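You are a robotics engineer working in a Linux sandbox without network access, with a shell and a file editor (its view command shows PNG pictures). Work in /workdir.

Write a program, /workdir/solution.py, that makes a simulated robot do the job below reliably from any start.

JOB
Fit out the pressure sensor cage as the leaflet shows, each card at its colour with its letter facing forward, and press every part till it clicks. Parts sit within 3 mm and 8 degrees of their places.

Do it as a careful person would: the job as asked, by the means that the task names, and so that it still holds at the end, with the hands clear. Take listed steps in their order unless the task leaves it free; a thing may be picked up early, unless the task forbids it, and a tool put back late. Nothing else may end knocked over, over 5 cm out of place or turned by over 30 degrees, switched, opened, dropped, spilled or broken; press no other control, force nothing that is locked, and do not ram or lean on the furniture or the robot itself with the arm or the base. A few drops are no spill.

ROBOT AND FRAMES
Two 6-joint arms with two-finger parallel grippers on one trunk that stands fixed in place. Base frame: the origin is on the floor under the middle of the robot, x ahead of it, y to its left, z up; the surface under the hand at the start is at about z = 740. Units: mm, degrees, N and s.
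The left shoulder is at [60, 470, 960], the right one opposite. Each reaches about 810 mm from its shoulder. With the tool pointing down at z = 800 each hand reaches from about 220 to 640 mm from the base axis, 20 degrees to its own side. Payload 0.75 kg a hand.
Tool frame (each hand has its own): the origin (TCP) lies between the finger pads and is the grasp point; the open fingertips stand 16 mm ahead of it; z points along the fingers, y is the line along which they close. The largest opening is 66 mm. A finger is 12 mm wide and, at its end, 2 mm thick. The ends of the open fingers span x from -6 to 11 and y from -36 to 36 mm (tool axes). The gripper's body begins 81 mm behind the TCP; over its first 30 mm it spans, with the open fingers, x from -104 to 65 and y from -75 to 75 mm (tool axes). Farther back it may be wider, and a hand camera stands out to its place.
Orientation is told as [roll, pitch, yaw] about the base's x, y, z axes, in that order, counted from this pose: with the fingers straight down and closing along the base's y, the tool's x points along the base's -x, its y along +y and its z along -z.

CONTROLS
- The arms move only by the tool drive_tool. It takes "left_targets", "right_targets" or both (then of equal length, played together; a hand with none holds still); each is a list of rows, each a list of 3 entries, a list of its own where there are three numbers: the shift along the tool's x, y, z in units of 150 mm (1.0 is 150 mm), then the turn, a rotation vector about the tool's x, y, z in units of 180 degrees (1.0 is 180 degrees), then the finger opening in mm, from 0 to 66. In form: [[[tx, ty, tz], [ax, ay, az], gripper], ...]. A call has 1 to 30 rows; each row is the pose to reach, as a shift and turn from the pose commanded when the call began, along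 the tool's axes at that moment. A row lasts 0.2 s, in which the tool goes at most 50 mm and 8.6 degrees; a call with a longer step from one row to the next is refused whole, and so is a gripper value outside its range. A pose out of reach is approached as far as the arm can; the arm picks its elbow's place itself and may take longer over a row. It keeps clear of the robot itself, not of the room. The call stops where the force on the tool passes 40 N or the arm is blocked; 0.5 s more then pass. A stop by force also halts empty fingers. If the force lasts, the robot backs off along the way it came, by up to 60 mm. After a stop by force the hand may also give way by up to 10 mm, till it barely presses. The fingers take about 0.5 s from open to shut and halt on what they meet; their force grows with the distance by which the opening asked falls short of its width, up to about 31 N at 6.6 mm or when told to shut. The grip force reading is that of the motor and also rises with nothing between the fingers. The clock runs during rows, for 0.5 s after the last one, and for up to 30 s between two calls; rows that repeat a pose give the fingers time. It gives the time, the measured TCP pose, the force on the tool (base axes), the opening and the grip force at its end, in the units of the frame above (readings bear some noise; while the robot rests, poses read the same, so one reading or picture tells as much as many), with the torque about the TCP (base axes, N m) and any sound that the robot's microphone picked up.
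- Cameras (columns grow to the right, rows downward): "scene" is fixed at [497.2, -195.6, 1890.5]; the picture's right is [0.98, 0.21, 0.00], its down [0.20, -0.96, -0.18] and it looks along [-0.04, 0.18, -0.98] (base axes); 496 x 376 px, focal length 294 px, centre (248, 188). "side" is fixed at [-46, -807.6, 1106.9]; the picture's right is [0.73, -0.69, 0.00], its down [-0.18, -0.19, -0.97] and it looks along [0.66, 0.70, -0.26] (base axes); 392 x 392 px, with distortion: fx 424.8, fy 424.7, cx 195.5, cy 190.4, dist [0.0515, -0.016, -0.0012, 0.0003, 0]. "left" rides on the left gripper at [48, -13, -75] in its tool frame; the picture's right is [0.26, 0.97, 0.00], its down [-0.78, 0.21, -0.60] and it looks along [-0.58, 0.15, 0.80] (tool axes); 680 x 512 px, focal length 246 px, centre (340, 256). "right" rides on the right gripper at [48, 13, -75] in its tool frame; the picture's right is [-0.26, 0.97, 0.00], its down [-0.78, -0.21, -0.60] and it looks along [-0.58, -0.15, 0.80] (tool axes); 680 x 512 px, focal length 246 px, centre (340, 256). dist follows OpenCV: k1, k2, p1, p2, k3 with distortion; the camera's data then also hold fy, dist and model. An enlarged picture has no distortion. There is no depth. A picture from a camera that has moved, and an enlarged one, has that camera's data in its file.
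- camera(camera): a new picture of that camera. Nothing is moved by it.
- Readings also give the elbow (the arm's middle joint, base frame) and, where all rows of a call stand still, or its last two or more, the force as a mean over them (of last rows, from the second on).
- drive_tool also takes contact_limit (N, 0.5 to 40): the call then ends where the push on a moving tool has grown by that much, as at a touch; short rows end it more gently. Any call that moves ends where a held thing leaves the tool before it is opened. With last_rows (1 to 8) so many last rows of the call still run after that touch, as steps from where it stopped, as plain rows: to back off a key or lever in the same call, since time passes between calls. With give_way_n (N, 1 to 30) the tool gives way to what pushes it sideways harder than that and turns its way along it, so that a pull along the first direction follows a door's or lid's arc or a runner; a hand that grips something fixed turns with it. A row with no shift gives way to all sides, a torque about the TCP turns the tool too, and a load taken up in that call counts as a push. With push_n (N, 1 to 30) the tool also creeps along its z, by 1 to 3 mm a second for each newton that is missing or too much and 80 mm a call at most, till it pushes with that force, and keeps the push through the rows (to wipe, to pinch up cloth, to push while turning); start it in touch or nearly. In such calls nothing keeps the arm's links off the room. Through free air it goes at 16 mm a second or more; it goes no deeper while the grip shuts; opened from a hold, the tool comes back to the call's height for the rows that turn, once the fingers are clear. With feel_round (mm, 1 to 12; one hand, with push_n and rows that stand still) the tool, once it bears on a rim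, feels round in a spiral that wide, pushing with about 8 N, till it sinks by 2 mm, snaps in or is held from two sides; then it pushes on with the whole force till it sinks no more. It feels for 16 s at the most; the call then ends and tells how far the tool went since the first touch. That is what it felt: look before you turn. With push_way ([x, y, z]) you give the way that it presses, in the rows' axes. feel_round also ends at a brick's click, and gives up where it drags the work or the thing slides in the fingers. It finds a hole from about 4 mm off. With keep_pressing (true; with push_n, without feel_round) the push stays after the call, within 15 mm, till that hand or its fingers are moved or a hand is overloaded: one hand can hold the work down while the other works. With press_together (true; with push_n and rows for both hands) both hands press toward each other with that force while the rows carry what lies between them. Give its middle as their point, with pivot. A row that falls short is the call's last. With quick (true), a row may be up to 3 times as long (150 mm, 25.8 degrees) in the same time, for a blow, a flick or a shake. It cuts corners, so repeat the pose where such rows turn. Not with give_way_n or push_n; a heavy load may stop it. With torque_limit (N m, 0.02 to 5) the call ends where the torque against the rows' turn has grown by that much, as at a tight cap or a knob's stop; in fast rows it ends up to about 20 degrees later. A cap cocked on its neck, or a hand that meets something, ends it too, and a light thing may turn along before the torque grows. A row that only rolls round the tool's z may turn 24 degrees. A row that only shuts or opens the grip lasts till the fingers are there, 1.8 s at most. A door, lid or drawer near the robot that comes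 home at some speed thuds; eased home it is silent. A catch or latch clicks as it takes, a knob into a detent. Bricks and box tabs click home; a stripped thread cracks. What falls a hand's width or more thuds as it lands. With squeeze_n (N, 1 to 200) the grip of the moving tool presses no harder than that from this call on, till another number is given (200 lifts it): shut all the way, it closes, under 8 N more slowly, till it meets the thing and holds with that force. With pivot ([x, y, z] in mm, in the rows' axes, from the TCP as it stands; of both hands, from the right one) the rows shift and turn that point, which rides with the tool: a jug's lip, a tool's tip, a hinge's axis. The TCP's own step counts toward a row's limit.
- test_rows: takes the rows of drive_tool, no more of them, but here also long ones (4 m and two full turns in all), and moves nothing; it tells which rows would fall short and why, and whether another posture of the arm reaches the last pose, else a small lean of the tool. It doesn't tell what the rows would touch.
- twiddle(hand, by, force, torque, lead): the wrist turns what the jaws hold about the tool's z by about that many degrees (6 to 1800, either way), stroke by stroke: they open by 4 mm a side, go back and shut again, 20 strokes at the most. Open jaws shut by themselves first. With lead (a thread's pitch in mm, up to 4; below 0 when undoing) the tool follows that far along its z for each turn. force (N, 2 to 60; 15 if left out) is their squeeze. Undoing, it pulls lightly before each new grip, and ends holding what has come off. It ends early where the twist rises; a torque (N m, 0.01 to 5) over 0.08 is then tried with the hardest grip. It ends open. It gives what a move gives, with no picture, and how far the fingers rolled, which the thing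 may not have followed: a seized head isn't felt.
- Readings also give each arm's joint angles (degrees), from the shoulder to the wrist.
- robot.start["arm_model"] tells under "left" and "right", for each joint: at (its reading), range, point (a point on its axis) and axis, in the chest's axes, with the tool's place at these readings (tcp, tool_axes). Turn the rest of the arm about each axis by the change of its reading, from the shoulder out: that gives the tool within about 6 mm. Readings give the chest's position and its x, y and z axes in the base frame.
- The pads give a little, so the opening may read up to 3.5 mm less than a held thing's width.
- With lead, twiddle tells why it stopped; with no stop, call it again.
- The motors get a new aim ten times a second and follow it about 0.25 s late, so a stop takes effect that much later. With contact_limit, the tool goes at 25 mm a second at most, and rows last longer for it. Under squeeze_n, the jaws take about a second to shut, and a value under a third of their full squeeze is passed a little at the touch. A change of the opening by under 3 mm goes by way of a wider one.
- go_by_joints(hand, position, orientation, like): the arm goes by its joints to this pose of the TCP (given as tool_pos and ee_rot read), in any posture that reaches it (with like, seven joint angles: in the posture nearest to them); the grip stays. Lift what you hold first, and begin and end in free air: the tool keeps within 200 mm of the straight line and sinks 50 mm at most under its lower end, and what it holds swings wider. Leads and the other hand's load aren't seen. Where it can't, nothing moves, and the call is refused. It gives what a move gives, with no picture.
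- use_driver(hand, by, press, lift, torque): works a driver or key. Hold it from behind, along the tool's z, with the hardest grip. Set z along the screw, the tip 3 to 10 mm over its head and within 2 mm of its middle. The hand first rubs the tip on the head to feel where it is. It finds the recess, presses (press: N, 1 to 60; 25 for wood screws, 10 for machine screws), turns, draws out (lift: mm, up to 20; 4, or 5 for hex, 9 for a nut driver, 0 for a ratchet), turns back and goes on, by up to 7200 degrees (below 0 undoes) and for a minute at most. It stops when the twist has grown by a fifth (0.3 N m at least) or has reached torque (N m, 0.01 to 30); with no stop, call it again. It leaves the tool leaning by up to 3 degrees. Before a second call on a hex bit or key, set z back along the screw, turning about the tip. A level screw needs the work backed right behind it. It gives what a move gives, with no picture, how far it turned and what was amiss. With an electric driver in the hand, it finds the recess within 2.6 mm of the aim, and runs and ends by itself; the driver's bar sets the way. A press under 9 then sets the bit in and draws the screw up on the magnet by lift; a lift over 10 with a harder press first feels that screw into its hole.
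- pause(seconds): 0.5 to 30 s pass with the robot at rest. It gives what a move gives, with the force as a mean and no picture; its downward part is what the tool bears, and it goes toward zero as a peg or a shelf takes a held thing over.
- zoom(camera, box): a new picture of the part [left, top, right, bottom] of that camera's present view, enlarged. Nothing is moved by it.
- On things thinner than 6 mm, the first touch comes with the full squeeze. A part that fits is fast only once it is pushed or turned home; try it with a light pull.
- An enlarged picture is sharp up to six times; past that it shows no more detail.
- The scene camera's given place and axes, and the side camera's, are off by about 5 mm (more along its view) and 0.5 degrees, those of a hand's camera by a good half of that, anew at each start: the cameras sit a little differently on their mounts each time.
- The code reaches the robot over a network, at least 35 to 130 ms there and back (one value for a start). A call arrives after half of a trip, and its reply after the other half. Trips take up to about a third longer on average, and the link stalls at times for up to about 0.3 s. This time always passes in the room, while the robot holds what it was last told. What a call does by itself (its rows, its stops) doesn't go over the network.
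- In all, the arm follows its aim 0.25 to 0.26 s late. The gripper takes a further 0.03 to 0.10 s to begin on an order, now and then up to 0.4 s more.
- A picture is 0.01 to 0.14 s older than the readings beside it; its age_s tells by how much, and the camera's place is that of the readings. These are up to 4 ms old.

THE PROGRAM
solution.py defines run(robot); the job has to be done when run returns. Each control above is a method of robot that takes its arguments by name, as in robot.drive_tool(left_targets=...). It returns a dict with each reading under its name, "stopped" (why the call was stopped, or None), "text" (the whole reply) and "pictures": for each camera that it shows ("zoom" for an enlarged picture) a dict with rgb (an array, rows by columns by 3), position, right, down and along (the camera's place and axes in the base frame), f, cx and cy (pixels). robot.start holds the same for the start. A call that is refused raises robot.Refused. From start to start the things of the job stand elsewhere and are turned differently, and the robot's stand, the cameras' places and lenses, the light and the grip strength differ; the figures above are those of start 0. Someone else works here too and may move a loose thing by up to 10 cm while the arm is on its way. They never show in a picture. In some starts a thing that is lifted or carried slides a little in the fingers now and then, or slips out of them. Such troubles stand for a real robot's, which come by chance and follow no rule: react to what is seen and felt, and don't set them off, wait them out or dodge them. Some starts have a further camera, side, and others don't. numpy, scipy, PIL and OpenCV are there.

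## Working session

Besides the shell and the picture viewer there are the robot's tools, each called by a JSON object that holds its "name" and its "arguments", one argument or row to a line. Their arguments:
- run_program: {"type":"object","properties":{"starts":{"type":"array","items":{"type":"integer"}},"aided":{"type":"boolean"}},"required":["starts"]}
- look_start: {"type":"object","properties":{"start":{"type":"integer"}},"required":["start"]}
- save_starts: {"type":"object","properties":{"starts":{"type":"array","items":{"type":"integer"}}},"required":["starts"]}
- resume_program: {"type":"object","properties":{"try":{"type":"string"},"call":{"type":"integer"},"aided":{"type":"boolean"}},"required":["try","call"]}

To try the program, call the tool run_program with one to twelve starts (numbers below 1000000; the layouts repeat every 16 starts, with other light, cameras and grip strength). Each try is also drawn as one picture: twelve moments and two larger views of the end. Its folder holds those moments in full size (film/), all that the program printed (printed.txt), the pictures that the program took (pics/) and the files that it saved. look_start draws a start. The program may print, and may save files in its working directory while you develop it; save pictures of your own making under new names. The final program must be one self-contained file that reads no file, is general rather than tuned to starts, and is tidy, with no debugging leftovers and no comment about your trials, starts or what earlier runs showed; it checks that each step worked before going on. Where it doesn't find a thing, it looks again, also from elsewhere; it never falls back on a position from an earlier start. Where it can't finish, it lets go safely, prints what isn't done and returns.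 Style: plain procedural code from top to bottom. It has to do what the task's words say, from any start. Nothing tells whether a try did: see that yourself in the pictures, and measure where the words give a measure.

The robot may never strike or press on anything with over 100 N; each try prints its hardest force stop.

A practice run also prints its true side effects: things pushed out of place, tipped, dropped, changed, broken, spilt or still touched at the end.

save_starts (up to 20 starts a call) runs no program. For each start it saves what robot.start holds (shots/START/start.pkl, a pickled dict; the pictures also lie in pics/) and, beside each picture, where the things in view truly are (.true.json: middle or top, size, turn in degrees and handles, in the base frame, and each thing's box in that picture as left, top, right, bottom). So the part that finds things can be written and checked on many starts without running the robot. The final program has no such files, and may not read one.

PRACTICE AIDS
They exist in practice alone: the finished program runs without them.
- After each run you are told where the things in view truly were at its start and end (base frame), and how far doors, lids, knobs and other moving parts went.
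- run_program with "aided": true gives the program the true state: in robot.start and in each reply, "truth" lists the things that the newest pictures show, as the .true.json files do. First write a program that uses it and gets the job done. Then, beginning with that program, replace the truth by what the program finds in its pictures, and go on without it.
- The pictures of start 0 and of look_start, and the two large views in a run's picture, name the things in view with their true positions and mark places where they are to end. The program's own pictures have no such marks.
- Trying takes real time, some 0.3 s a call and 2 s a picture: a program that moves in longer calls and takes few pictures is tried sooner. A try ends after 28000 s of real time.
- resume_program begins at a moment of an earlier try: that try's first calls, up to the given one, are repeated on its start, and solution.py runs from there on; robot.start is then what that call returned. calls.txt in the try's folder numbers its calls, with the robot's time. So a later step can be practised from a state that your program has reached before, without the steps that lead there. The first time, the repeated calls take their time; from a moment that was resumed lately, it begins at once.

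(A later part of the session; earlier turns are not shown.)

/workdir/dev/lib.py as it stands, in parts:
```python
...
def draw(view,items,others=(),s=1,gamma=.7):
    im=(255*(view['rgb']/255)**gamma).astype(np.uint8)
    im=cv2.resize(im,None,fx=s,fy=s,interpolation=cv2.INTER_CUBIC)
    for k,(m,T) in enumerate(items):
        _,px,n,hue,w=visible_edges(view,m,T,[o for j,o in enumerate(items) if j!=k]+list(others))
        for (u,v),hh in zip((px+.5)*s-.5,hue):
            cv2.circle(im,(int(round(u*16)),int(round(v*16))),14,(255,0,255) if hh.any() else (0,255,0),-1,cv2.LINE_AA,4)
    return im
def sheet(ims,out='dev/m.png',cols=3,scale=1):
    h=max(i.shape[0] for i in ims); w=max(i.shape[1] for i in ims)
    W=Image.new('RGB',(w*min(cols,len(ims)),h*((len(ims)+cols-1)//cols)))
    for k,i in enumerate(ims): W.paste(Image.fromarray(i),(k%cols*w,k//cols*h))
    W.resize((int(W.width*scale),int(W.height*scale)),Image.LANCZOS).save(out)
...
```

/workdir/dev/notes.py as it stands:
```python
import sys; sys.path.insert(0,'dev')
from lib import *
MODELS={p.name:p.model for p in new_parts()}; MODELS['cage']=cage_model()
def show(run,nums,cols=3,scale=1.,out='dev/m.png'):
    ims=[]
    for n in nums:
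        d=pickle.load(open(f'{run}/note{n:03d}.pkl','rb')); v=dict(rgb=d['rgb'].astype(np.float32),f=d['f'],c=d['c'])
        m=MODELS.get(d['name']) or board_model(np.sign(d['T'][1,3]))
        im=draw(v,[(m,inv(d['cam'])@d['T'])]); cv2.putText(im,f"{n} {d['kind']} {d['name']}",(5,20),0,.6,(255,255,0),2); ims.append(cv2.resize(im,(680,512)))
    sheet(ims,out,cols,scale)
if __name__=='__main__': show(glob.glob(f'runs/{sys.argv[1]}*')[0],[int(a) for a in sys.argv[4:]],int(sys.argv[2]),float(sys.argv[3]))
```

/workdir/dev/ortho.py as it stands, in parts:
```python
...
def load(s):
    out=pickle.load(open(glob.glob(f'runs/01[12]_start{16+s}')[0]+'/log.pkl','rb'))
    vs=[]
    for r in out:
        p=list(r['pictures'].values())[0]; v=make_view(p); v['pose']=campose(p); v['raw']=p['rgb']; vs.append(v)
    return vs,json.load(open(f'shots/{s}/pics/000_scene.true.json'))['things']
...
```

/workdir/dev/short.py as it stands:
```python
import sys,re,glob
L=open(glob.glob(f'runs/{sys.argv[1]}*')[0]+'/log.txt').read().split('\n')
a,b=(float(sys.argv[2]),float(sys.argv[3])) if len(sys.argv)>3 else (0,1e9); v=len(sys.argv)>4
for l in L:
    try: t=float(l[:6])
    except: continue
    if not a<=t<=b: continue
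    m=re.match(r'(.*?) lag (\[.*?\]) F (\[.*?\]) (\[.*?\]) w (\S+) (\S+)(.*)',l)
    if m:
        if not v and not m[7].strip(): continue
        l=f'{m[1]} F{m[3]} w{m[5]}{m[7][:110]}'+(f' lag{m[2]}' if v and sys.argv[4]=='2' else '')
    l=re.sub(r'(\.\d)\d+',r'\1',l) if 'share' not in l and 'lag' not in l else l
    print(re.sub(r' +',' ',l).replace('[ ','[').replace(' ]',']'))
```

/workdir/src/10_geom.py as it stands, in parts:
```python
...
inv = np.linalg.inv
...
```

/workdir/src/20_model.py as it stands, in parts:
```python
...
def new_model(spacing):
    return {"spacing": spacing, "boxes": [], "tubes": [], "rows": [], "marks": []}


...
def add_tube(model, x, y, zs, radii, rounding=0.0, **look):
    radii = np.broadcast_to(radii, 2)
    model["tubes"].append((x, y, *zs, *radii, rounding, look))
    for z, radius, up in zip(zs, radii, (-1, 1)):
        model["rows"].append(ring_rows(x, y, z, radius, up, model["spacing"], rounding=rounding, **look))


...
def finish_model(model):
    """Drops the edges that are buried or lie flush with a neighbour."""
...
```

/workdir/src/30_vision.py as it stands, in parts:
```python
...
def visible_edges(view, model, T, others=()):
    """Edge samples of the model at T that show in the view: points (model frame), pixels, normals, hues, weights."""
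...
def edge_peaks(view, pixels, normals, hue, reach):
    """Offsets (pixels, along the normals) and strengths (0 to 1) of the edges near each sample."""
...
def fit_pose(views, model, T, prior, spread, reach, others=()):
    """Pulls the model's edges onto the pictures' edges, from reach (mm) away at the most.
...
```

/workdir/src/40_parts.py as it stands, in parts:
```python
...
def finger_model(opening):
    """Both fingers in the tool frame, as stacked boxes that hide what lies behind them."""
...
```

View /workdir/start0/pics/000_side.png

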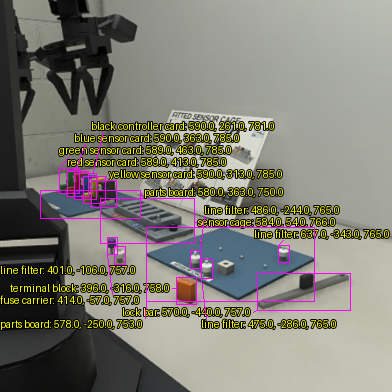

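```bash
cd /workdir && grep -l "feel_round\|push_n" dev/*.py runs/*/calls.txt | head; grep -h "TRY" runs/017_start*/log.txt | sed 's/  */ /g' | head -90
```

```text
 158.0 TRY red ca 3 [0.86 0.05 2.38 0.04] [-0.34 0.18 -1.62 0.02] [-0.86 -0.7 -4.02 0.01] IN
 162.0 TRY red ca 2 [ 0.05 -0.28 1.67 0.03] [ 1.74 -1.29 0.28 -0.08] [-0.5 -0.8 -3.12 -0.19] IN
 166.8 TRY red ca 3 [-0.06 -0.46 2.39 0.04] [-1.59 -0.03 -0.01 0.03] [-1.45 -0. -0.51 0.03] --
 171.7 TRY red ca 3 [-0.04 0.59 2.18 -0.06] [ 1.46 -0.93 1.39 0.04] [-1.02 -0.66 -1.09 0.03] --
 175.0 TRY red ca 1 [-0.25 -0.64 4.39 0.04] [-0.49 0.39 -1.43 -0.08] [-0.6 -0.4 -5.14 -0.09] IN
 203.6 TRY yellow 2 [ 0.82 -0.35 2.83 0.16] [ 1.92 -0.59 0.21 -0.36] [-0.17 -0.39 -4.78 -0.28] IN
 209.1 TRY yellow 3 [ 0.53 -0.04 3.13 -0.05] [ 1.51 0.15 1.22 -0.06] [-0.93 0.83 -0.99 -0.07] --
 214.0 TRY yellow 3 [-0.08 -0.14 3.43 0.05] [ 3. -0.2 1.51 0.04] [ 0.4 0.14 -3.39 -0.07] IN
 216.5 TRY yellow 0 [-0.76 -0.33 1.05 -0.05] [ 2.64 0.14 0.72 -0.05] [ 2.72 -0.14 0.52 -0.05] --
 218.9 TRY yellow 0 [ 0.16 -0.2 4.03 -0.04] [ 3.15 -0. 1.52 -0.15] [ 1.08 -0.09 -1.5 -0.17] --
 223.7 TRY yellow 3 [ 0.21 -0.21 2.23 -0.05] [3.42 0.11 1.12 0.04] [ 3.52 -0.52 0.31 0.04] --
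 226.2 TRY yellow 0 [ 0.33 0.54 1.41 -0.15] [-0.08 -0.24 -1.97 -0.06] [-0.46 -0.52 -4.36 -0.07] IN
 258.9 TRY green 3 [ 0.14 -0.62 2.82 -0.22] [ 1.03 0.9 1.1 -0.13] [-0.98 0.23 -1.1 -0.14] --
 262.1 TRY green 1 [-0.23 0.31 1.5 -0.03] [ 1.32 0.55 1.29 -0.04] [-0.67 -0.15 -1.59 -0.04] --
 266.2 TRY green 2 [ 0.22 0.59 2.41 -0.12] [-0.56 -0.54 -3.69 0.26] [-0.36 -0.41 -7.01 0.25] IN
 271.0 TRY green 3 [ 0.49 0.68 2. -0.12] [ 2.43 -0.68 0.41 0.17] [-0.83 -0.79 -3.78 0.25] IN
 274.2 TRY green 1 [ 0.3 -0.21 3.61 -0.02] [ 2.62 0.17 2.5 -0.03] [ 1.88 -0.12 0.19 -0.03] --
 279.7 TRY green 3 [ 1.76 1.34 1.7 -0.12] [-0.91 -0.77 -4.49 0.05] [-0.15 -0.35 -6.5 0.14] IN
 308.6 TRY blue c 2 [-0.04 0.48 1.04 0.06] [ 0.24 -0.23 -0.45 0.15] [-0.65 -0.44 -5.25 0.13] IN
 313.4 TRY blue c 3 [ 0.23 -0.06 2.27 0.37] [ 0.75 -0.31 -1.74 0.15] [-0.36 -0.15 -7.74 0.04] IN
 318.2 TRY blue c 3 [ 0.08 -0.19 3.36 0.07] [ 2.74 -0.02 0.64 0.06] [ 0.94 -0.02 -1.77 -0.05] --
 323.0 TRY blue c 3 [-0.44 -0.73 1.57 -0.04] [ 0.17 -0.1 1.46 0.06] [-1.13 0.33 -1.74 -0.05] --
 328.6 TRY blue c 3 [-2.04 0.12 1.48 -0.03] [-0.85 -0.11 -2.04 -0.04] [-0.61 -0.44 -5.54 0.04] IN
 360.9 TRY black 3 [-0.15 -0.46 1.33 0.07] [-0.09 0.86 -1.6 0.01] [-0.44 0.34 -6.81 -0.01] IN
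 366.4 TRY black 3 [ 1.56 0.01 3.45 -0.1 ] [ 2.09 -0.47 2.75 -0.2 ] [-1.26 0.08 -3.22 -0.25] IN
 370.4 TRY black 2 [0.5 0.16 3.41 0.1 ] [ 2.07 -0.47 1.78 -0.08] [-1.24 -0.01 -1.81 -0.18] --
 375.1 TRY black 3 [-0.04 0.39 3.68 0.03] [1.44 0.33 0.68 0.11] [-0.51 0.08 -5.21 0.08] IN
 415.9 TRY lock b 1 [-0.64 -0.16 0.76 0.01] [ 1.24 0.22 -2.19 0.05] [ 0.11 -0.13 -8.18 0.02] IN
 421.6 TRY lock b 3 [ 0.56 -0.07 4.2 -0.07] [0.74 0.02 2.09 0.06] [-0.28 0.43 -0.63 0.26] --
 426.6 TRY lock b 3 [-0.4 0.29 3.56 -0.09] [ 0.99 0.47 -1.33 -0.07] [-0.14 -0.26 -4.37 -0.09] IN
 429.2 TRY lock b 0 [ 0.62 -0.54 1.72 0.09] [ 2.76 -0.28 2.33 0.05] [ 2.47 -0.46 1.16 0.06] --
 432.4 TRY lock b 1 [-0.76 -0. 2.15 0. ] [ 1.09 -0.12 1.64 -0.16] [-0.11 0.2 -0.57 -0.16] --
 436.4 TRY lock b 2 [ 0.39 -0.41 1.94 -0.05] [ 2.64 -0.52 3.61 -0.02] [ 1.24 0.01 1.64 -0.14] --
 442.0 TRY lock b 3 [ 0.72 0.48 1.82 -0.01] [ 0.83 0.03 0.44 -0.28] [-0.17 -0.34 -0.57 -0.29] --
 446.0 TRY lock b 2 [-0.05 -0.24 1.22 -0.15] [ 0.25 -0.25 -0.08 -0.05] [ 0.38 -0.19 -1.99 -0.06] --
 451.6 TRY lock b 3 [-0.4 -0.24 3.52 -0.21] [ 3.4 -0.16 2.58 -0.03] [ 0.94 -0.11 -0.92 0.02] --
 455.6 TRY lock b 2 [ 0.57 0.21 3.09 -0.17] [ 1.67 -0.39 1.77 0.06] [ 0.15 -0.4 -1.56 0.06] --
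 460.6 TRY lock b 3 [-0.62 -0.31 1.16 -0.19] [ 0.48 -0.3 0.83 0.14] [-0.7 0.38 0.07 0.42] --
 466.1 TRY lock b 3 [0.37 0.14 3.42 0.03] [ 0.09 -0.35 -0.32 0.11] [ 0.09 -0.31 -2.46 0.1 ] --
 469.5 TRY lock b 1 [-0.6 -0.3 4.17 -0.1 ] [ 0.78 0.31 0.37 -0.07] [ 0.32 0.26 -1.02 -0.07] --
 472.8 TRY lock b 1 [-0.54 -0.23 2.75 0. ] [0.4 0.34 1.46 0.12] [-0.63 0.52 -0.25 0.12] --
 476.1 TRY lock b 1 [ 0.34 -0.11 3.71 0.22] [2.77 1.17 2.59 0.08] [2.59 1.2 1.4 0.1 ] --
 478.6 TRY lock b 0 [-0.32 0.1 2.16 -0.09] [ 1.85 -0.09 -0.57 0.05] [ 0.18 -0.3 -6.32 -0.07] IN
 509.1 TRY filter 2 [-0.34 0.56 1.88 0.16] [-0.2 0.02 -1.55 0.17] [-0.54 -0.45 -5.37 0.07] IN
 536.6 TRY filter 3 [-0.71 -1.56 1.96 -0.15] [0.21 5.58 1.61 0.42] [0.28 5.64 1.61 0.28] --
 540.6 TRY filter 2 [0.48 0.02 1.64 0.17] [ 1.61 0.43 1.64 -0.23] [ 1.87 0.44 1.65 -0.29] --
 544.1 TRY filter 1 [-0.11 0.21 1.77 0.05] [ 0.68 -0.1 1.8 -0.01] [ 0.35 -0.32 1.63 -0.56] --
 548.9 TRY filter 3 [ 0.4 0.37 1.57 -0.05] [ 0.93 0.32 1.49 -0.04] [ 1.26 0.41 1.68 -0.04] --
 551.6 TRY filter 0 [-0.46 -0.62 1.63 0.18] [ 0.73 -0.16 1.67 0.02] [ 0.9 -0.25 1.59 -0.24] --
 555.7 TRY filter 2 [ 0.08 -0.56 1.66 0.15] [ 1.44 0.33 1.51 -0.09] [ 2.15 0.62 1.69 -0.25] --
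 558.1 TRY filter 0 [ 0.83 -0.26 1.43 -0.14] [ 1.37 0.21 1.43 -0.03] [ 1.96 0.58 1.73 -0.32] --
 560.6 TRY filter 0 [ 0.5 -0.3 1.65 -0.39] [0.91 0.08 1.56 0.06] [ 1.36 0.22 1.27 -0.03] --
 563.1 TRY filter 0 [ 0.49 -0.06 1.46 0.06] [ 0.7 0.01 1.47 -0. ] [0.72 0.17 1.46 0.06] --
 567.1 TRY filter 2 [-0.48 -0.39 1.67 0.04] [ 0.51 0.85 1.44 -0.39] [ 0.1 0.68 1.31 -0.75] --
 569.6 TRY filter 0 [-0.66 0.25 1.72 -0.35] [ 1.9 1.69 1.41 -0.09] [2.31 2.05 1.39 0.01] --
 575.4 TRY filter 3 [-0.73 0.68 1.74 0.25] [ 0.93 1.71 1.31 -0.18] [ 1.32 1.96 1.4 -0.28] --
 581.0 TRY filter 3 [-0.44 0.97 1.53 0.21] [ 0.28 1.46 1.41 -0.15] [ 0.21 1.46 1.31 -0.44] --
 586.5 TRY filter 3 [-0.58 0.85 1.21 0.13] [ 0.94 1.64 1.32 -0.23] [ 1.5 1.78 1.22 -0.26] --
 589.8 TRY filter 1 [-0.07 0.79 1.37 0.05] [ 1.07 1.14 1.25 -0.18] [ 1.24 1.34 1.25 -0.14] --
 594.7 TRY filter 3 [-0.65 0.23 1.55 0.14] [ 0.6 0.6 1.45 -0.15] [ 1.03 0.75 1.35 -0.35] --
 622.8 TRY filter 1 [0.38 0.32 2.91 0.04] [3.25 0.23 1.35 0.05] [ 1.61 -0.64 -4.58 0.06] IN
 626.9 TRY filter 2 [ 0.27 0.38 4.81 -0.06] [-0.48 -0.5 -1.43 0.04] [-2.33 -0.75 -6.77 0.04] IN
 630.1 TRY filter 1 [-0.74 -0.24 1.86 0.03] [ 2.31 -0.01 -0.26 0.05] [ 1.66 0.03 -4.49 -0.05] IN
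 673.5 TRY filter 1 [0.21 0.32 2.71 0.12] [-0.12 0.59 0.99 -0.09] [-0.04 0.7 0.88 -0.09] --
 676.0 TRY filter 0 [-0.42 0.09 0.99 -0.06] [ 0.35 0.99 0.8 -0.16] [ 0.42 1.26 0.71 -0.33] --
 680.8 TRY filter 3 [-0.21 0.32 2.51 0.11] [ 2.19 -0.19 1.95 -0.2 ] [ 1.8 -0.46 0.84 -0.22] --
 683.3 TRY filter 0 [-0.08 0.56 2.3 0.28] [ 1.49 0.18 1.02 -0.04] [ 1.66 0.34 0.92 -0.04] --
 687.3 TRY filter 2 [-0.75 -0.15 1.08 0.27] [ 1.13 0.3 0.81 -0.22] [ 1.43 0.53 0.72 -0.49] --
 690.5 TRY filter 1 [-0.53 0.27 2.21 -0.05] [ 2.36 -1.18 1.46 -0.31] [ 2.45 -1.19 1.17 -0.41] --
 693.8 TRY filter 1 [ 0.04 -0.7 2.72 -0.08] [ 2.13 -1.08 1.04 -0.54] [ 2.38 -1.04 0.94 -0.67] --
 698.7 TRY filter 3 [-0.47 0.72 2.7 0.22] [ 1.6 -0.13 0.93 -0.05] [ 1.78 0.02 0.93 -0.15] --
 701.2 TRY filter 0 [ 0.22 0.38 1.2 -0.05] [0.55 0.1 1.01 0.04] [0.58 0.24 0.91 0.04] --
 703.9 TRY filter 0 [-0.62 0.09 0.79 0.13] [ 0.53 0.24 0.81 -0.12] [ 0.82 0.39 0.71 -0.19] --
 706.5 TRY filter 0 [ 0.01 0.63 0.8 -0.2 ] [ 0.18 0.54 0.8 -0.18] [ 0.23 0.63 0.7 -0.05] --
 709.9 TRY filter 1 [ 0.09 -0.66 2.71 0.15] [ 2.03 -1.26 1.04 -0.24] [ 2.32 -1.12 0.94 -0.31] --
 714.9 TRY filter 3 [-0.37 0.8 2.2 -0.08] [ 2.32 -1.3 2.16 0.15] [ 1.85 -1.69 0.95 0.3 ] --
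 718.3 TRY filter 1 [-0.75 0.36 3.72 0.04] [-0.17 1.06 0.8 -0.27] [ 0.09 1.07 0.8 -0.34] --
 722.4 TRY filter 2 [-0.21 -0.14 2. 0.02] [ 0.38 0.11 1. -0.15] [0.63 0.26 0.8 0.04] --
 724.9 TRY filter 0 [-0.1 0.28 0.99 -0.1 ] [0.12 0.54 0.9 0.27] [0.21 0.66 0.9 0.33] --
 786.4 TRY termin 1 [ 0.14 -0.33 2.16 -0.41] [ 0.38 -0.07 -1.24 -0.02] [-5.92 -0.4 -5.56 -0.12] IN
 789.6 TRY termin 1 [-0.01 0.18 2.58 0.11] [ 2.13 -0.29 0.68 -0.15] [-3.21 -0.18 -3.85 -0.25] IN
 792.9 TRY termin 1 [-0.25 -0.02 3.09 0.31] [-0.22 0.57 -1.62 0.13] [-3.2 1.49 -6.42 -0.35] IN
 115.0 TRY red ca 1 [-0.13 0.04 2.74 0.07] [-0.05 -0.45 -1.55 0.16] [-0.6 -0.98 -5.45 0.24] IN
 120.0 TRY red ca 3 [-0.14 0.71 2.56 0.17] [1.59 1.16 1.61 0.06] [1.44 1.14 1.52 0.06] --
 123.5 TRY red ca 1 [0.5 0.42 3.35 0.07] [ 2.53 -0.03 1.7 0.06] [ 2.52 -0.01 1.49 -0.04] --
 126.9 TRY red ca 1 [ 0.66 0.12 3.13 -0.03] [ 0.22 -0.75 0.16 0.07] [-1.64 -1.41 -3.71 0.05] IN
 130.4 TRY red ca 1 [-0.44 -0.41 2.26 -0.03] [ 3.3 -0.85 1.68 -0.04] [ 3.15 -0.9 1.59 -0.04] --
 136.2 TRY red ca 3 [-0.48 -0.13 2.25 -0.03] [ 3.8 0.07 1.74 -0.05] [ 3.67 0.26 1.44 -0.15] --
 138.8 TRY red ca 0 [ 0.67 0.23 3.84 -0.12] [ 3.44 -0.24 1.28 -0.04] [ 3.68 -0.25 1.16 -0.04] --
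 144.7 TRY red ca 3 [-0.63 0.79 1.75 -0.03] [ 0.7 -0.82 0.54 0.06] [-1.63 -1.43 -2.6 0.16] IN
```

```bash
cd /workdir && ls -la --time-style=full-iso runs/017_start3/{note000.pkl,log.txt,film.png} && cat > dev/dead.py <<'E'
import sys; sys.path.insert(0,'dev')
from lib import *
rows=[]
for r in ('017_start3','017_start8'):
    S,L=pickle.load(open(f'runs/{r}/stat.pkl','rb'))
    for a,b in zip(L,L[1:]):
        if a['h']==b['h'] and a['free'] and b['free'] and np.abs(b['aim']-a['aim']).max()<2.5:
            rows.append((b['aim']-a['aim'],b['q']-a['q'],a['aim']-a['q'],b['aim']-b['q']))
da,dq,la,lb=(np.array(c) for c in zip(*rows)); print(len(da))
for j in range(6):
    up=dq[:,j]>.06; dn=dq[:,j]<-.06; st=np.abs(dq[:,j])<=.06
    print(j,'moved',up.sum(),dn.sum(),st.sum(),'| lag change for reversal', end=' ')
    rev=[(lb[k,j]-la[k,j])*np.sign(dq[k,j]) for k in range(1,len(da)) if np.allclose(la[k],lb[k-1]) and dq[k,j]*dq[k-1,j]<0 and min(abs(dq[k,j]),abs(dq[k-1,j]))>.06]
    same=[(lb[k,j]-la[k,j]) for k in range(1,len(da)) if np.allclose(la[k],lb[k-1]) and dq[k,j]*dq[k-1,j]>0 and min(abs(dq[k,j]),abs(dq[k-1,j]))>.06]
    print(len(rev),np.percentile(rev,[20,50,80]) if rev else '', 'same',len(same),np.std(same).round(2), 'max still',np.percentile(np.abs(da[st,j]),[50,90,100]))
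E
python dev/dead.py; python dev/short.py 017_start3 640 800 | grep -v TRY | head -30
```

```text
-rw-r--r-- 1 agent agent 1029928 1970-01-01 00:00:00.000000000 +0000 runs/017_start3/film.png
-rw-r--r-- 1 agent agent  104918 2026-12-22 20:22:53.701717080 +0000 runs/017_start3/log.txt
-rw-r--r-- 1 agent agent 1047784 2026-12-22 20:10:17.342099494 +0000 runs/017_start3/note000.pkl
300
0 moved 42 29 229 | lag change for reversal 4 [0.17 0.36 0.45] same 9 0.11 max still [0.1  0.3  0.68]
1 moved 82 77 141 | lag change for reversal 13 [-0.12  0.27  0.67] same 33 0.8 max still [0.35 1.27 1.45]
2 moved 97 111 92 | lag change for reversal 45 [-0.19  0.02  0.26] same 46 0.29 max still [0.14 0.37 0.56]
3 moved 87 102 111 | lag change for reversal 35 [-0.14 -0.03  0.06] same 34 0.22 max still [0.08 0.23 0.5 ]
4 moved 126 136 38 | lag change for reversal 93 [-0.33 -0.04  0.17] same 43 0.43 max still [0.16 0.42 0.55]
5 moved 80 83 137 | lag change for reversal 28 [-0.15  0.15  0.3 ] same 32 0.23 max still [0.1  0.32 0.73]
 651.3 #50 look filter of the blue card share 0.63 moved [1.34 -5.21 0.63 -1.12 -0.21 1.61] at [523.4 -391.09 750.92]
 669.6 #51 held filter of the blue card share 0.77 moved [0.19 -0.2 0.41 3.43 3.49 0.15] at [333.34 -30.65 845.93]
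 669.6 #52 look cage share 0.84 moved [0.27 -2.54 1.32 0.2 0.08 0.11] at [304.34 0.2 740.27]
 727.8 #53 look filter of the blue card share 0.41 moved [9.38 8.06 -0.11 -0.12 -0.03 -0.07] at [335.55 -19.38 820.]
 727.8 == terminal block 45.0 False 16 right 5.3 4.9
 743.0 #54 look terminal block share 0.97 moved [2.02 -4.48 0.54 0.08 0.42 0.09] at [478.52 -360.7 748.47]
 755.0 #55 held terminal block share 0.97 moved [-1.05 0.11 -1.57 0.21 0.44 -0.02] at [427.08 -3.32 755.55]
 757.4 put [421.4 0.8 740.4] [1.3 2.3 4.8]
 760.8 #56 look terminal block share 1.00 moved [0.01 -0.36 0.29 -0.02 0.06 -0.39] at [421.46 0.48 740.29]
 766.8 == terminal block 10.1 True 32 left 15.0 14.1
 770.7 #57 look terminal block share 0.98 moved [1.34 -0.67 0.44 0.33 -0.03 -0.24] at [422.8 -0.19 740.73]
 780.3 l 17 [362.4 54.9 921.3] F[-1.9 2.3 -0.1] w0.1 heard: thud stopped in row 10 (left hand): the held thing left the tool; the commanded pose is now the measur
 780.3 #58 held terminal block share 0.27 moved [-0.43 0.46 -0.2 -0.25 -0.05 0.18] at [362.16 56.5 886.66]
 780.3 #59 look cage share 0.92 moved [1.25 -0.57 -0.26 -1.35 -0.19 0.] at [305.59 -0.36 740.01]
 793.8 pushed 6 [-7.7 2.4 -0.3 -0.6] [-1.1 0. 1.]
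 794.8 pushed 9 [-10.6 2.4 -4.4 -1.2] [0.2 -2.6 8.8]
 795.7 pushed 12 [-10.5 2.5 -4.4 -1.4] [0.1 -0.4 17.9]
 796.7 pushed 15 [-10.4 2.4 -4.4 -1.6] [0. 0.7 25.1]
 797.7 pushed 18 [-10.4 2.5 -4.4 -1.6] [1.2 -1.2 25.2]
 798.6 pushed 22 [-10.5 2.6 -4.4 -1.6] [1.4 -5.1 22.5]
 799.6 #60 held terminal block share 0.07 moved [-0.67 0.29 -0.38 -0.81 -1.48 0.15] at [292.05 130.12 748.37]
```

View /workdir/runs/017_start3/film.png

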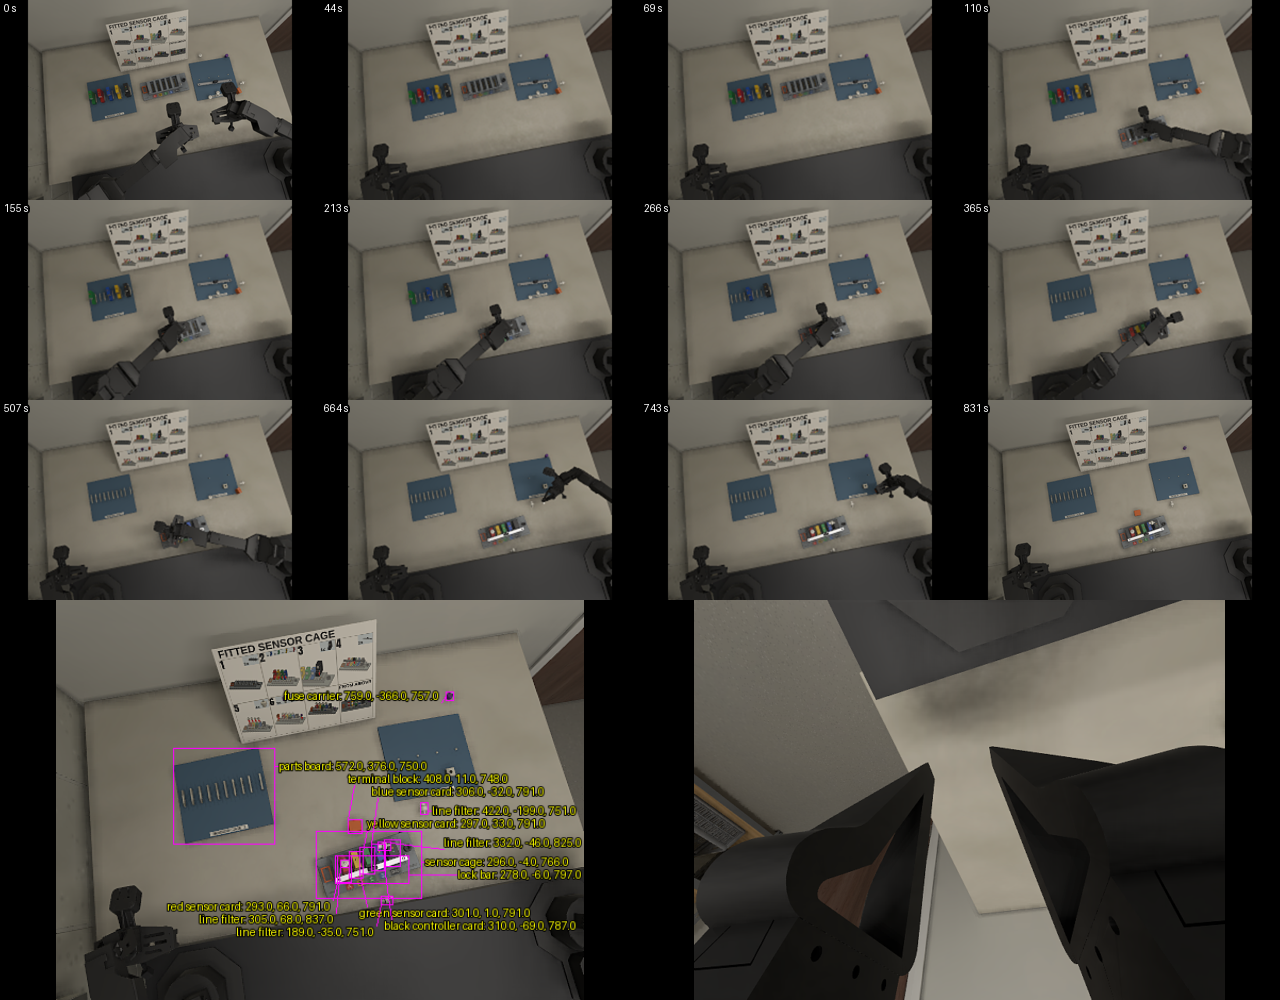

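```bash
cd /workdir && grep -ho "heard:.*" runs/01[67]*/log.txt | cut -c1-90 | sort | uniq -c; python dev/short.py 017_start8 480 2000 | grep -v "TRY\|pushed" | cut -c1-170 | tail -22; tail -5 runs/017_start8/printed.txt; grep -h "^.\{7\}#" runs/017_start*/log.txt | grep "filter\|fuse" | cut -c1-70
```

```text
      1 heard: pop
     16 heard: snap
      1 heard: snap stops so far: 1, the hardest at 42 N
      1 heard: thud stopped in row 10 (left hand): the held thing left the tool; the commanded pos
      1 heard: thud stopped in row 10 (right hand): the held thing left the tool; the commanded po
  File "solution.py", line 1351, in run
    st=plan_step(part,cage.pose@part.seat); arm=st.arm; use(arm)
                                                ^^^^^^
AttributeError: 'NoneType' object has no attribute 'arm'
 495.3 #36 look filter of the red card share 0.85 moved [ 1.17 -2.84  
 504.8 #37 held filter of the red card share 0.89 moved [-0.39 -0.56  
 510.1 #39 held filter of the red card share 0.90 moved [ 0.05  0.15 -
 512.7 #40 look filter of the red card share 0.84 moved [ 0.71 -0.44  
 520.4 #41 look filter of the yellow card share 0.69 moved [ 2.41 -3.1
 530.5 #42 held filter of the yellow card share 0.75 moved [ 0.15 -0.4
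 597.1 #44 look filter of the yellow card share 0.36 moved [ 8.81 -7.1
 607.6 #45 look filter of the green card share 0.85 moved [ 1.15 -2.64
 617.4 #46 held filter of the green card share 0.00 moved [ 2.28  3.15
 637.0 #48 held filter of the green card share 0.58 moved [ 0.69  1.82
 639.6 #49 look filter of the green card share 0.37 moved [-3.87 -7.32
 651.3 #50 look filter of the blue card share 0.63 moved [ 1.34 -5.21 
 669.6 #51 held filter of the blue card share 0.77 moved [ 0.19 -0.2  
 727.8 #53 look filter of the blue card share 0.41 moved [ 9.38  8.06 
 816.6 #62 look fuse carrier share 0.63 moved [ 3.84 -0.98  2.24 -0.59
 412.9 #30 look filter of the red card share 0.85 moved [-0.01 -0.04  
 423.4 #31 held filter of the red card share 0.90 moved [ 0.22  0.84  
 428.5 #33 held filter of the red card share 0.90 moved [ 0.09  0.2   
 431.2 #34 look filter of the red card share 0.85 moved [-0.19  0.45  
 440.0 #35 look filter of the yellow card share 0.89 moved [-0.45 -2.6
 448.7 #36 held filter of the yellow card share 0.93 moved [-0.46 -0.5
 452.9 #38 held filter of the yellow card share 0.93 moved [-0.1  -0.0
 455.6 #39 look filter of the yellow card share 0.90 moved [-0.32  0.7
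 465.9 #40 look filter of the green card share 0.34 moved [-1.8   3.77
```

```bash
cd /workdir && python dev/short.py 017_start8 345 2000 | grep -v "TRY\|pushed" | cut -c1-150 | tail -24; python - <<'E'
import sys; sys.path.insert(0,'dev')
from notes import *
import notes
ims=[]
for run,n in (('017_start8',36),('017_start8',40),('017_start3',41),('017_start3',42),('017_start3',50),('017_start3',62)):
    d=pickle.load(open(f'runs/{run}/note{n:03d}.pkl','rb')); v=dict(rgb=d['rgb'].astype(np.float32),f=d['f'],c=d['c'])
    im=draw(v,[(MODELS[d['name']],inv(d['cam'])@d['T'])],gamma=1); cv2.putText(im,f"{run[-1]} {n} {d['kind']}",(5,20),0,.6,(255,255,0),2); ims.append(cv2.resize(im,(680,512)))
sheet(ims,'dev/m.png',3,.75)
E
```

```text
 399.5 #28 look black card share 0.47 moved [-5.64 0.57 2.72 0.06 -0.54 -0.31] at [306.47 -70.5 755.85]
 399.5 == lock bar 36.2 True 25.4 right 32.6 36.1
 405.0 #29 look lock bar share 0.54 moved [8.97 5.58 0.76 1.48 -0.35 0.52] at [735.55 -260.2 740.16]
 405.0 no grip 37.3
 407.4 == filter of the red card 6.2 True 21 right 8.4 10.3
 412.9 #30 look filter of the red card share 0.85 moved [-0.01 -0.04 1.28 0.44 0.17 -0.26] at [530.77 -354.22 749.08]
 423.4 #31 held filter of the red card share 0.90 moved [0.22 0.84 1.6 1.73 -1.36 0.08] at [321.27 66.04 841.42]
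 423.4 #32 look cage share 0.93 moved [0.39 0.76 -0.02 0.23 0.58 -0.5] at [303.03 -4.63 738.65]
 427.5 r 2 [319.9 66.3 848.2] F[-1.1 -2.2 3.5] w19.6 heard: snap
 428.5 #33 held filter of the red card share 0.90 moved [0.09 0.2 0.01 0.68 -0.34 -0.01] at [319.21 65.66 821.93]
 431.2 #34 look filter of the red card share 0.85 moved [-0.19 0.45 1.81 0.01 -0.16 -0.12] at [319.34 66.41 820.61]
 431.2 == filter of the yellow card 2.8 True 21 right 0.3 0.5
 440.0 #35 look filter of the yellow card share 0.89 moved [-0.45 -2.62 1.4 -0.09 -0.02 -0.07] at [411.89 -224.46 741.28]
 448.7 #36 held filter of the yellow card share 0.93 moved [-0.46 -0.51 1.41 0.6 -0.69 0.02] at [319.99 30.97 836.96]
 448.7 #37 look cage share 0.84 moved [0.07 -0.1 -0.23 0.16 0.2 0.04] at [303.1 -4.73 738.42]
 451.9 r 2 [322.4 36.5 844.7] F[-1.7 -1.6 2.2] w19.6 heard: snap
 452.9 #38 held filter of the yellow card share 0.93 moved [-0.1 -0.09 0.29 0.14 -0.18 -0.] at [320.3 33.23 821.91]
 455.6 #39 look filter of the yellow card share 0.90 moved [-0.32 0.77 1.93 -0.45 0.13 -1.02] at [320.48 33.43 820.57]
 455.6 == filter of the green card 8.2 True 21 right 0.2 0.3
 465.9 #40 look filter of the green card share 0.34 moved [-1.8 3.77 -0.22 0.25 0.07 1.05] at [462.07 -207.21 739.75]
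 465.9 no grip 32.7
```

View /workdir/dev/m.png

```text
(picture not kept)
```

```bash
cd /workdir && cat > dev/shape.py <<'E'
import sys; sys.path.insert(0,'dev')
from lib import *
def fmodel(p):
    m=new_model(1.2)
    add_tube(m,0,0,(0,p['z0']),p['rf'],rounding=p['round'])
    add_tube(m,0,0,(p['z0'],p['z1']),p['rb'],rounding=.5)
    add_tube(m,0,0,(p['z1'],p['z2']),(p['rb']-.5,p['rn']),weight=.5)
    add_tube(m,0,0,(p['z2'],p['z3']),p['rn'],weight=.6)
    add_tube(m,0,0,(p['z3'],p['z4']),(p['r3'],p['r4']),weight=.6)
    return finish_model(m)
D=[]
for run,ns in (('017_start8',(30,31,34,35,36)),('017_start3',(36,37,41,42,45,50,51))):
    for n in ns:
        d=pickle.load(open(f'runs/{run}/note{n:03d}.pkl','rb')); v=dict(rgb=d['rgb'].astype(np.float32),f=d['f'],c=d['c'])
        cov=[(finger_model(20 if d['kind']=='held' else 33),d['covers'][0][1])]
        D.append([v,inv(d['cam'])@d['T'],cov])
def score(p,keep=False):
    m=fmodel(p); S=[]
    for k,(v,T,cov) in enumerate(D):
        T2,_,s,c=fit_pose([v],m,T,T,np.diag([3,3,3,4,4,4])**2.,1.2,cov)
        pts,px,nr,hue,w=visible_edges(v,m,T2,cov); sc=v['f']/T2[2,3]
        off,st=edge_peaks(v,px,nr,hue,12); S.append(np.average((st*np.exp(-.5*(off/sc/.2)**2)).max(1),weights=w))
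        if keep: D[k][1]=T2
    return np.mean(S)
p=dict(z0=12,rf=6.5,round=.3,z1=21,rb=10.5,z2=24.5,rn=2.8,z3=27.5,z4=33.8,r3=3.55,r4=2.3)
best=score(p,True); best=score(p,True); print(best)
for step in (.6,.3,.15):
    for key in p:
        if key=='rb': continue
        s=step*(1 if key[0]=='z' else .4)
        for sg in (1,-1):
            while True:
                q={**p,key:p[key]+sg*s}
                if q['round']<0: break
                v=score(q)
                if v>best+1e-4: p,best=q,v
                else: break
    best=score(p,True); print(round(best,4),{k:round(v,2) for k,v in p.items()},flush=True)
m=fmodel(p); sheet([cv2.resize(draw(D[k][0],[(m,D[k][1])],D[k][2],gamma=1),(680,512)) for k in (0,4,7,8,10,11)],'dev/m.png',3,.75)
E
time python dev/shape.py
```

```text
0.5422552945426169
0.5945 {'z0': 10.8, 'rf': 6.74, 'round': 0.06, 'z1': 21.6, 'rb': 10.5, 'z2': 24.5, 'rn': 2.8, 'z3': 27.5, 'z4': 33.2, 'r3': 3.55, 'r4': 2.3}
0.6156 {'z0': 11.1, 'rf': 6.5, 'round': 0.06, 'z1': 21.6, 'rb': 10.5, 'z2': 24.5, 'rn': 2.92, 'z3': 27.8, 'z4': 33.2, 'r3': 3.43, 'r4': 2.3}
0.6221 {'z0': 11.25, 'rf': 6.56, 'round': 0.0, 'z1': 21.6, 'rb': 10.5, 'z2': 24.5, 'rn': 2.86, 'z3': 27.8, 'z4': 33.35, 'r3': 3.43, 'r4': 2.3}
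real	0m18.583s
user	0m18.342s
sys	0m0.193s
```

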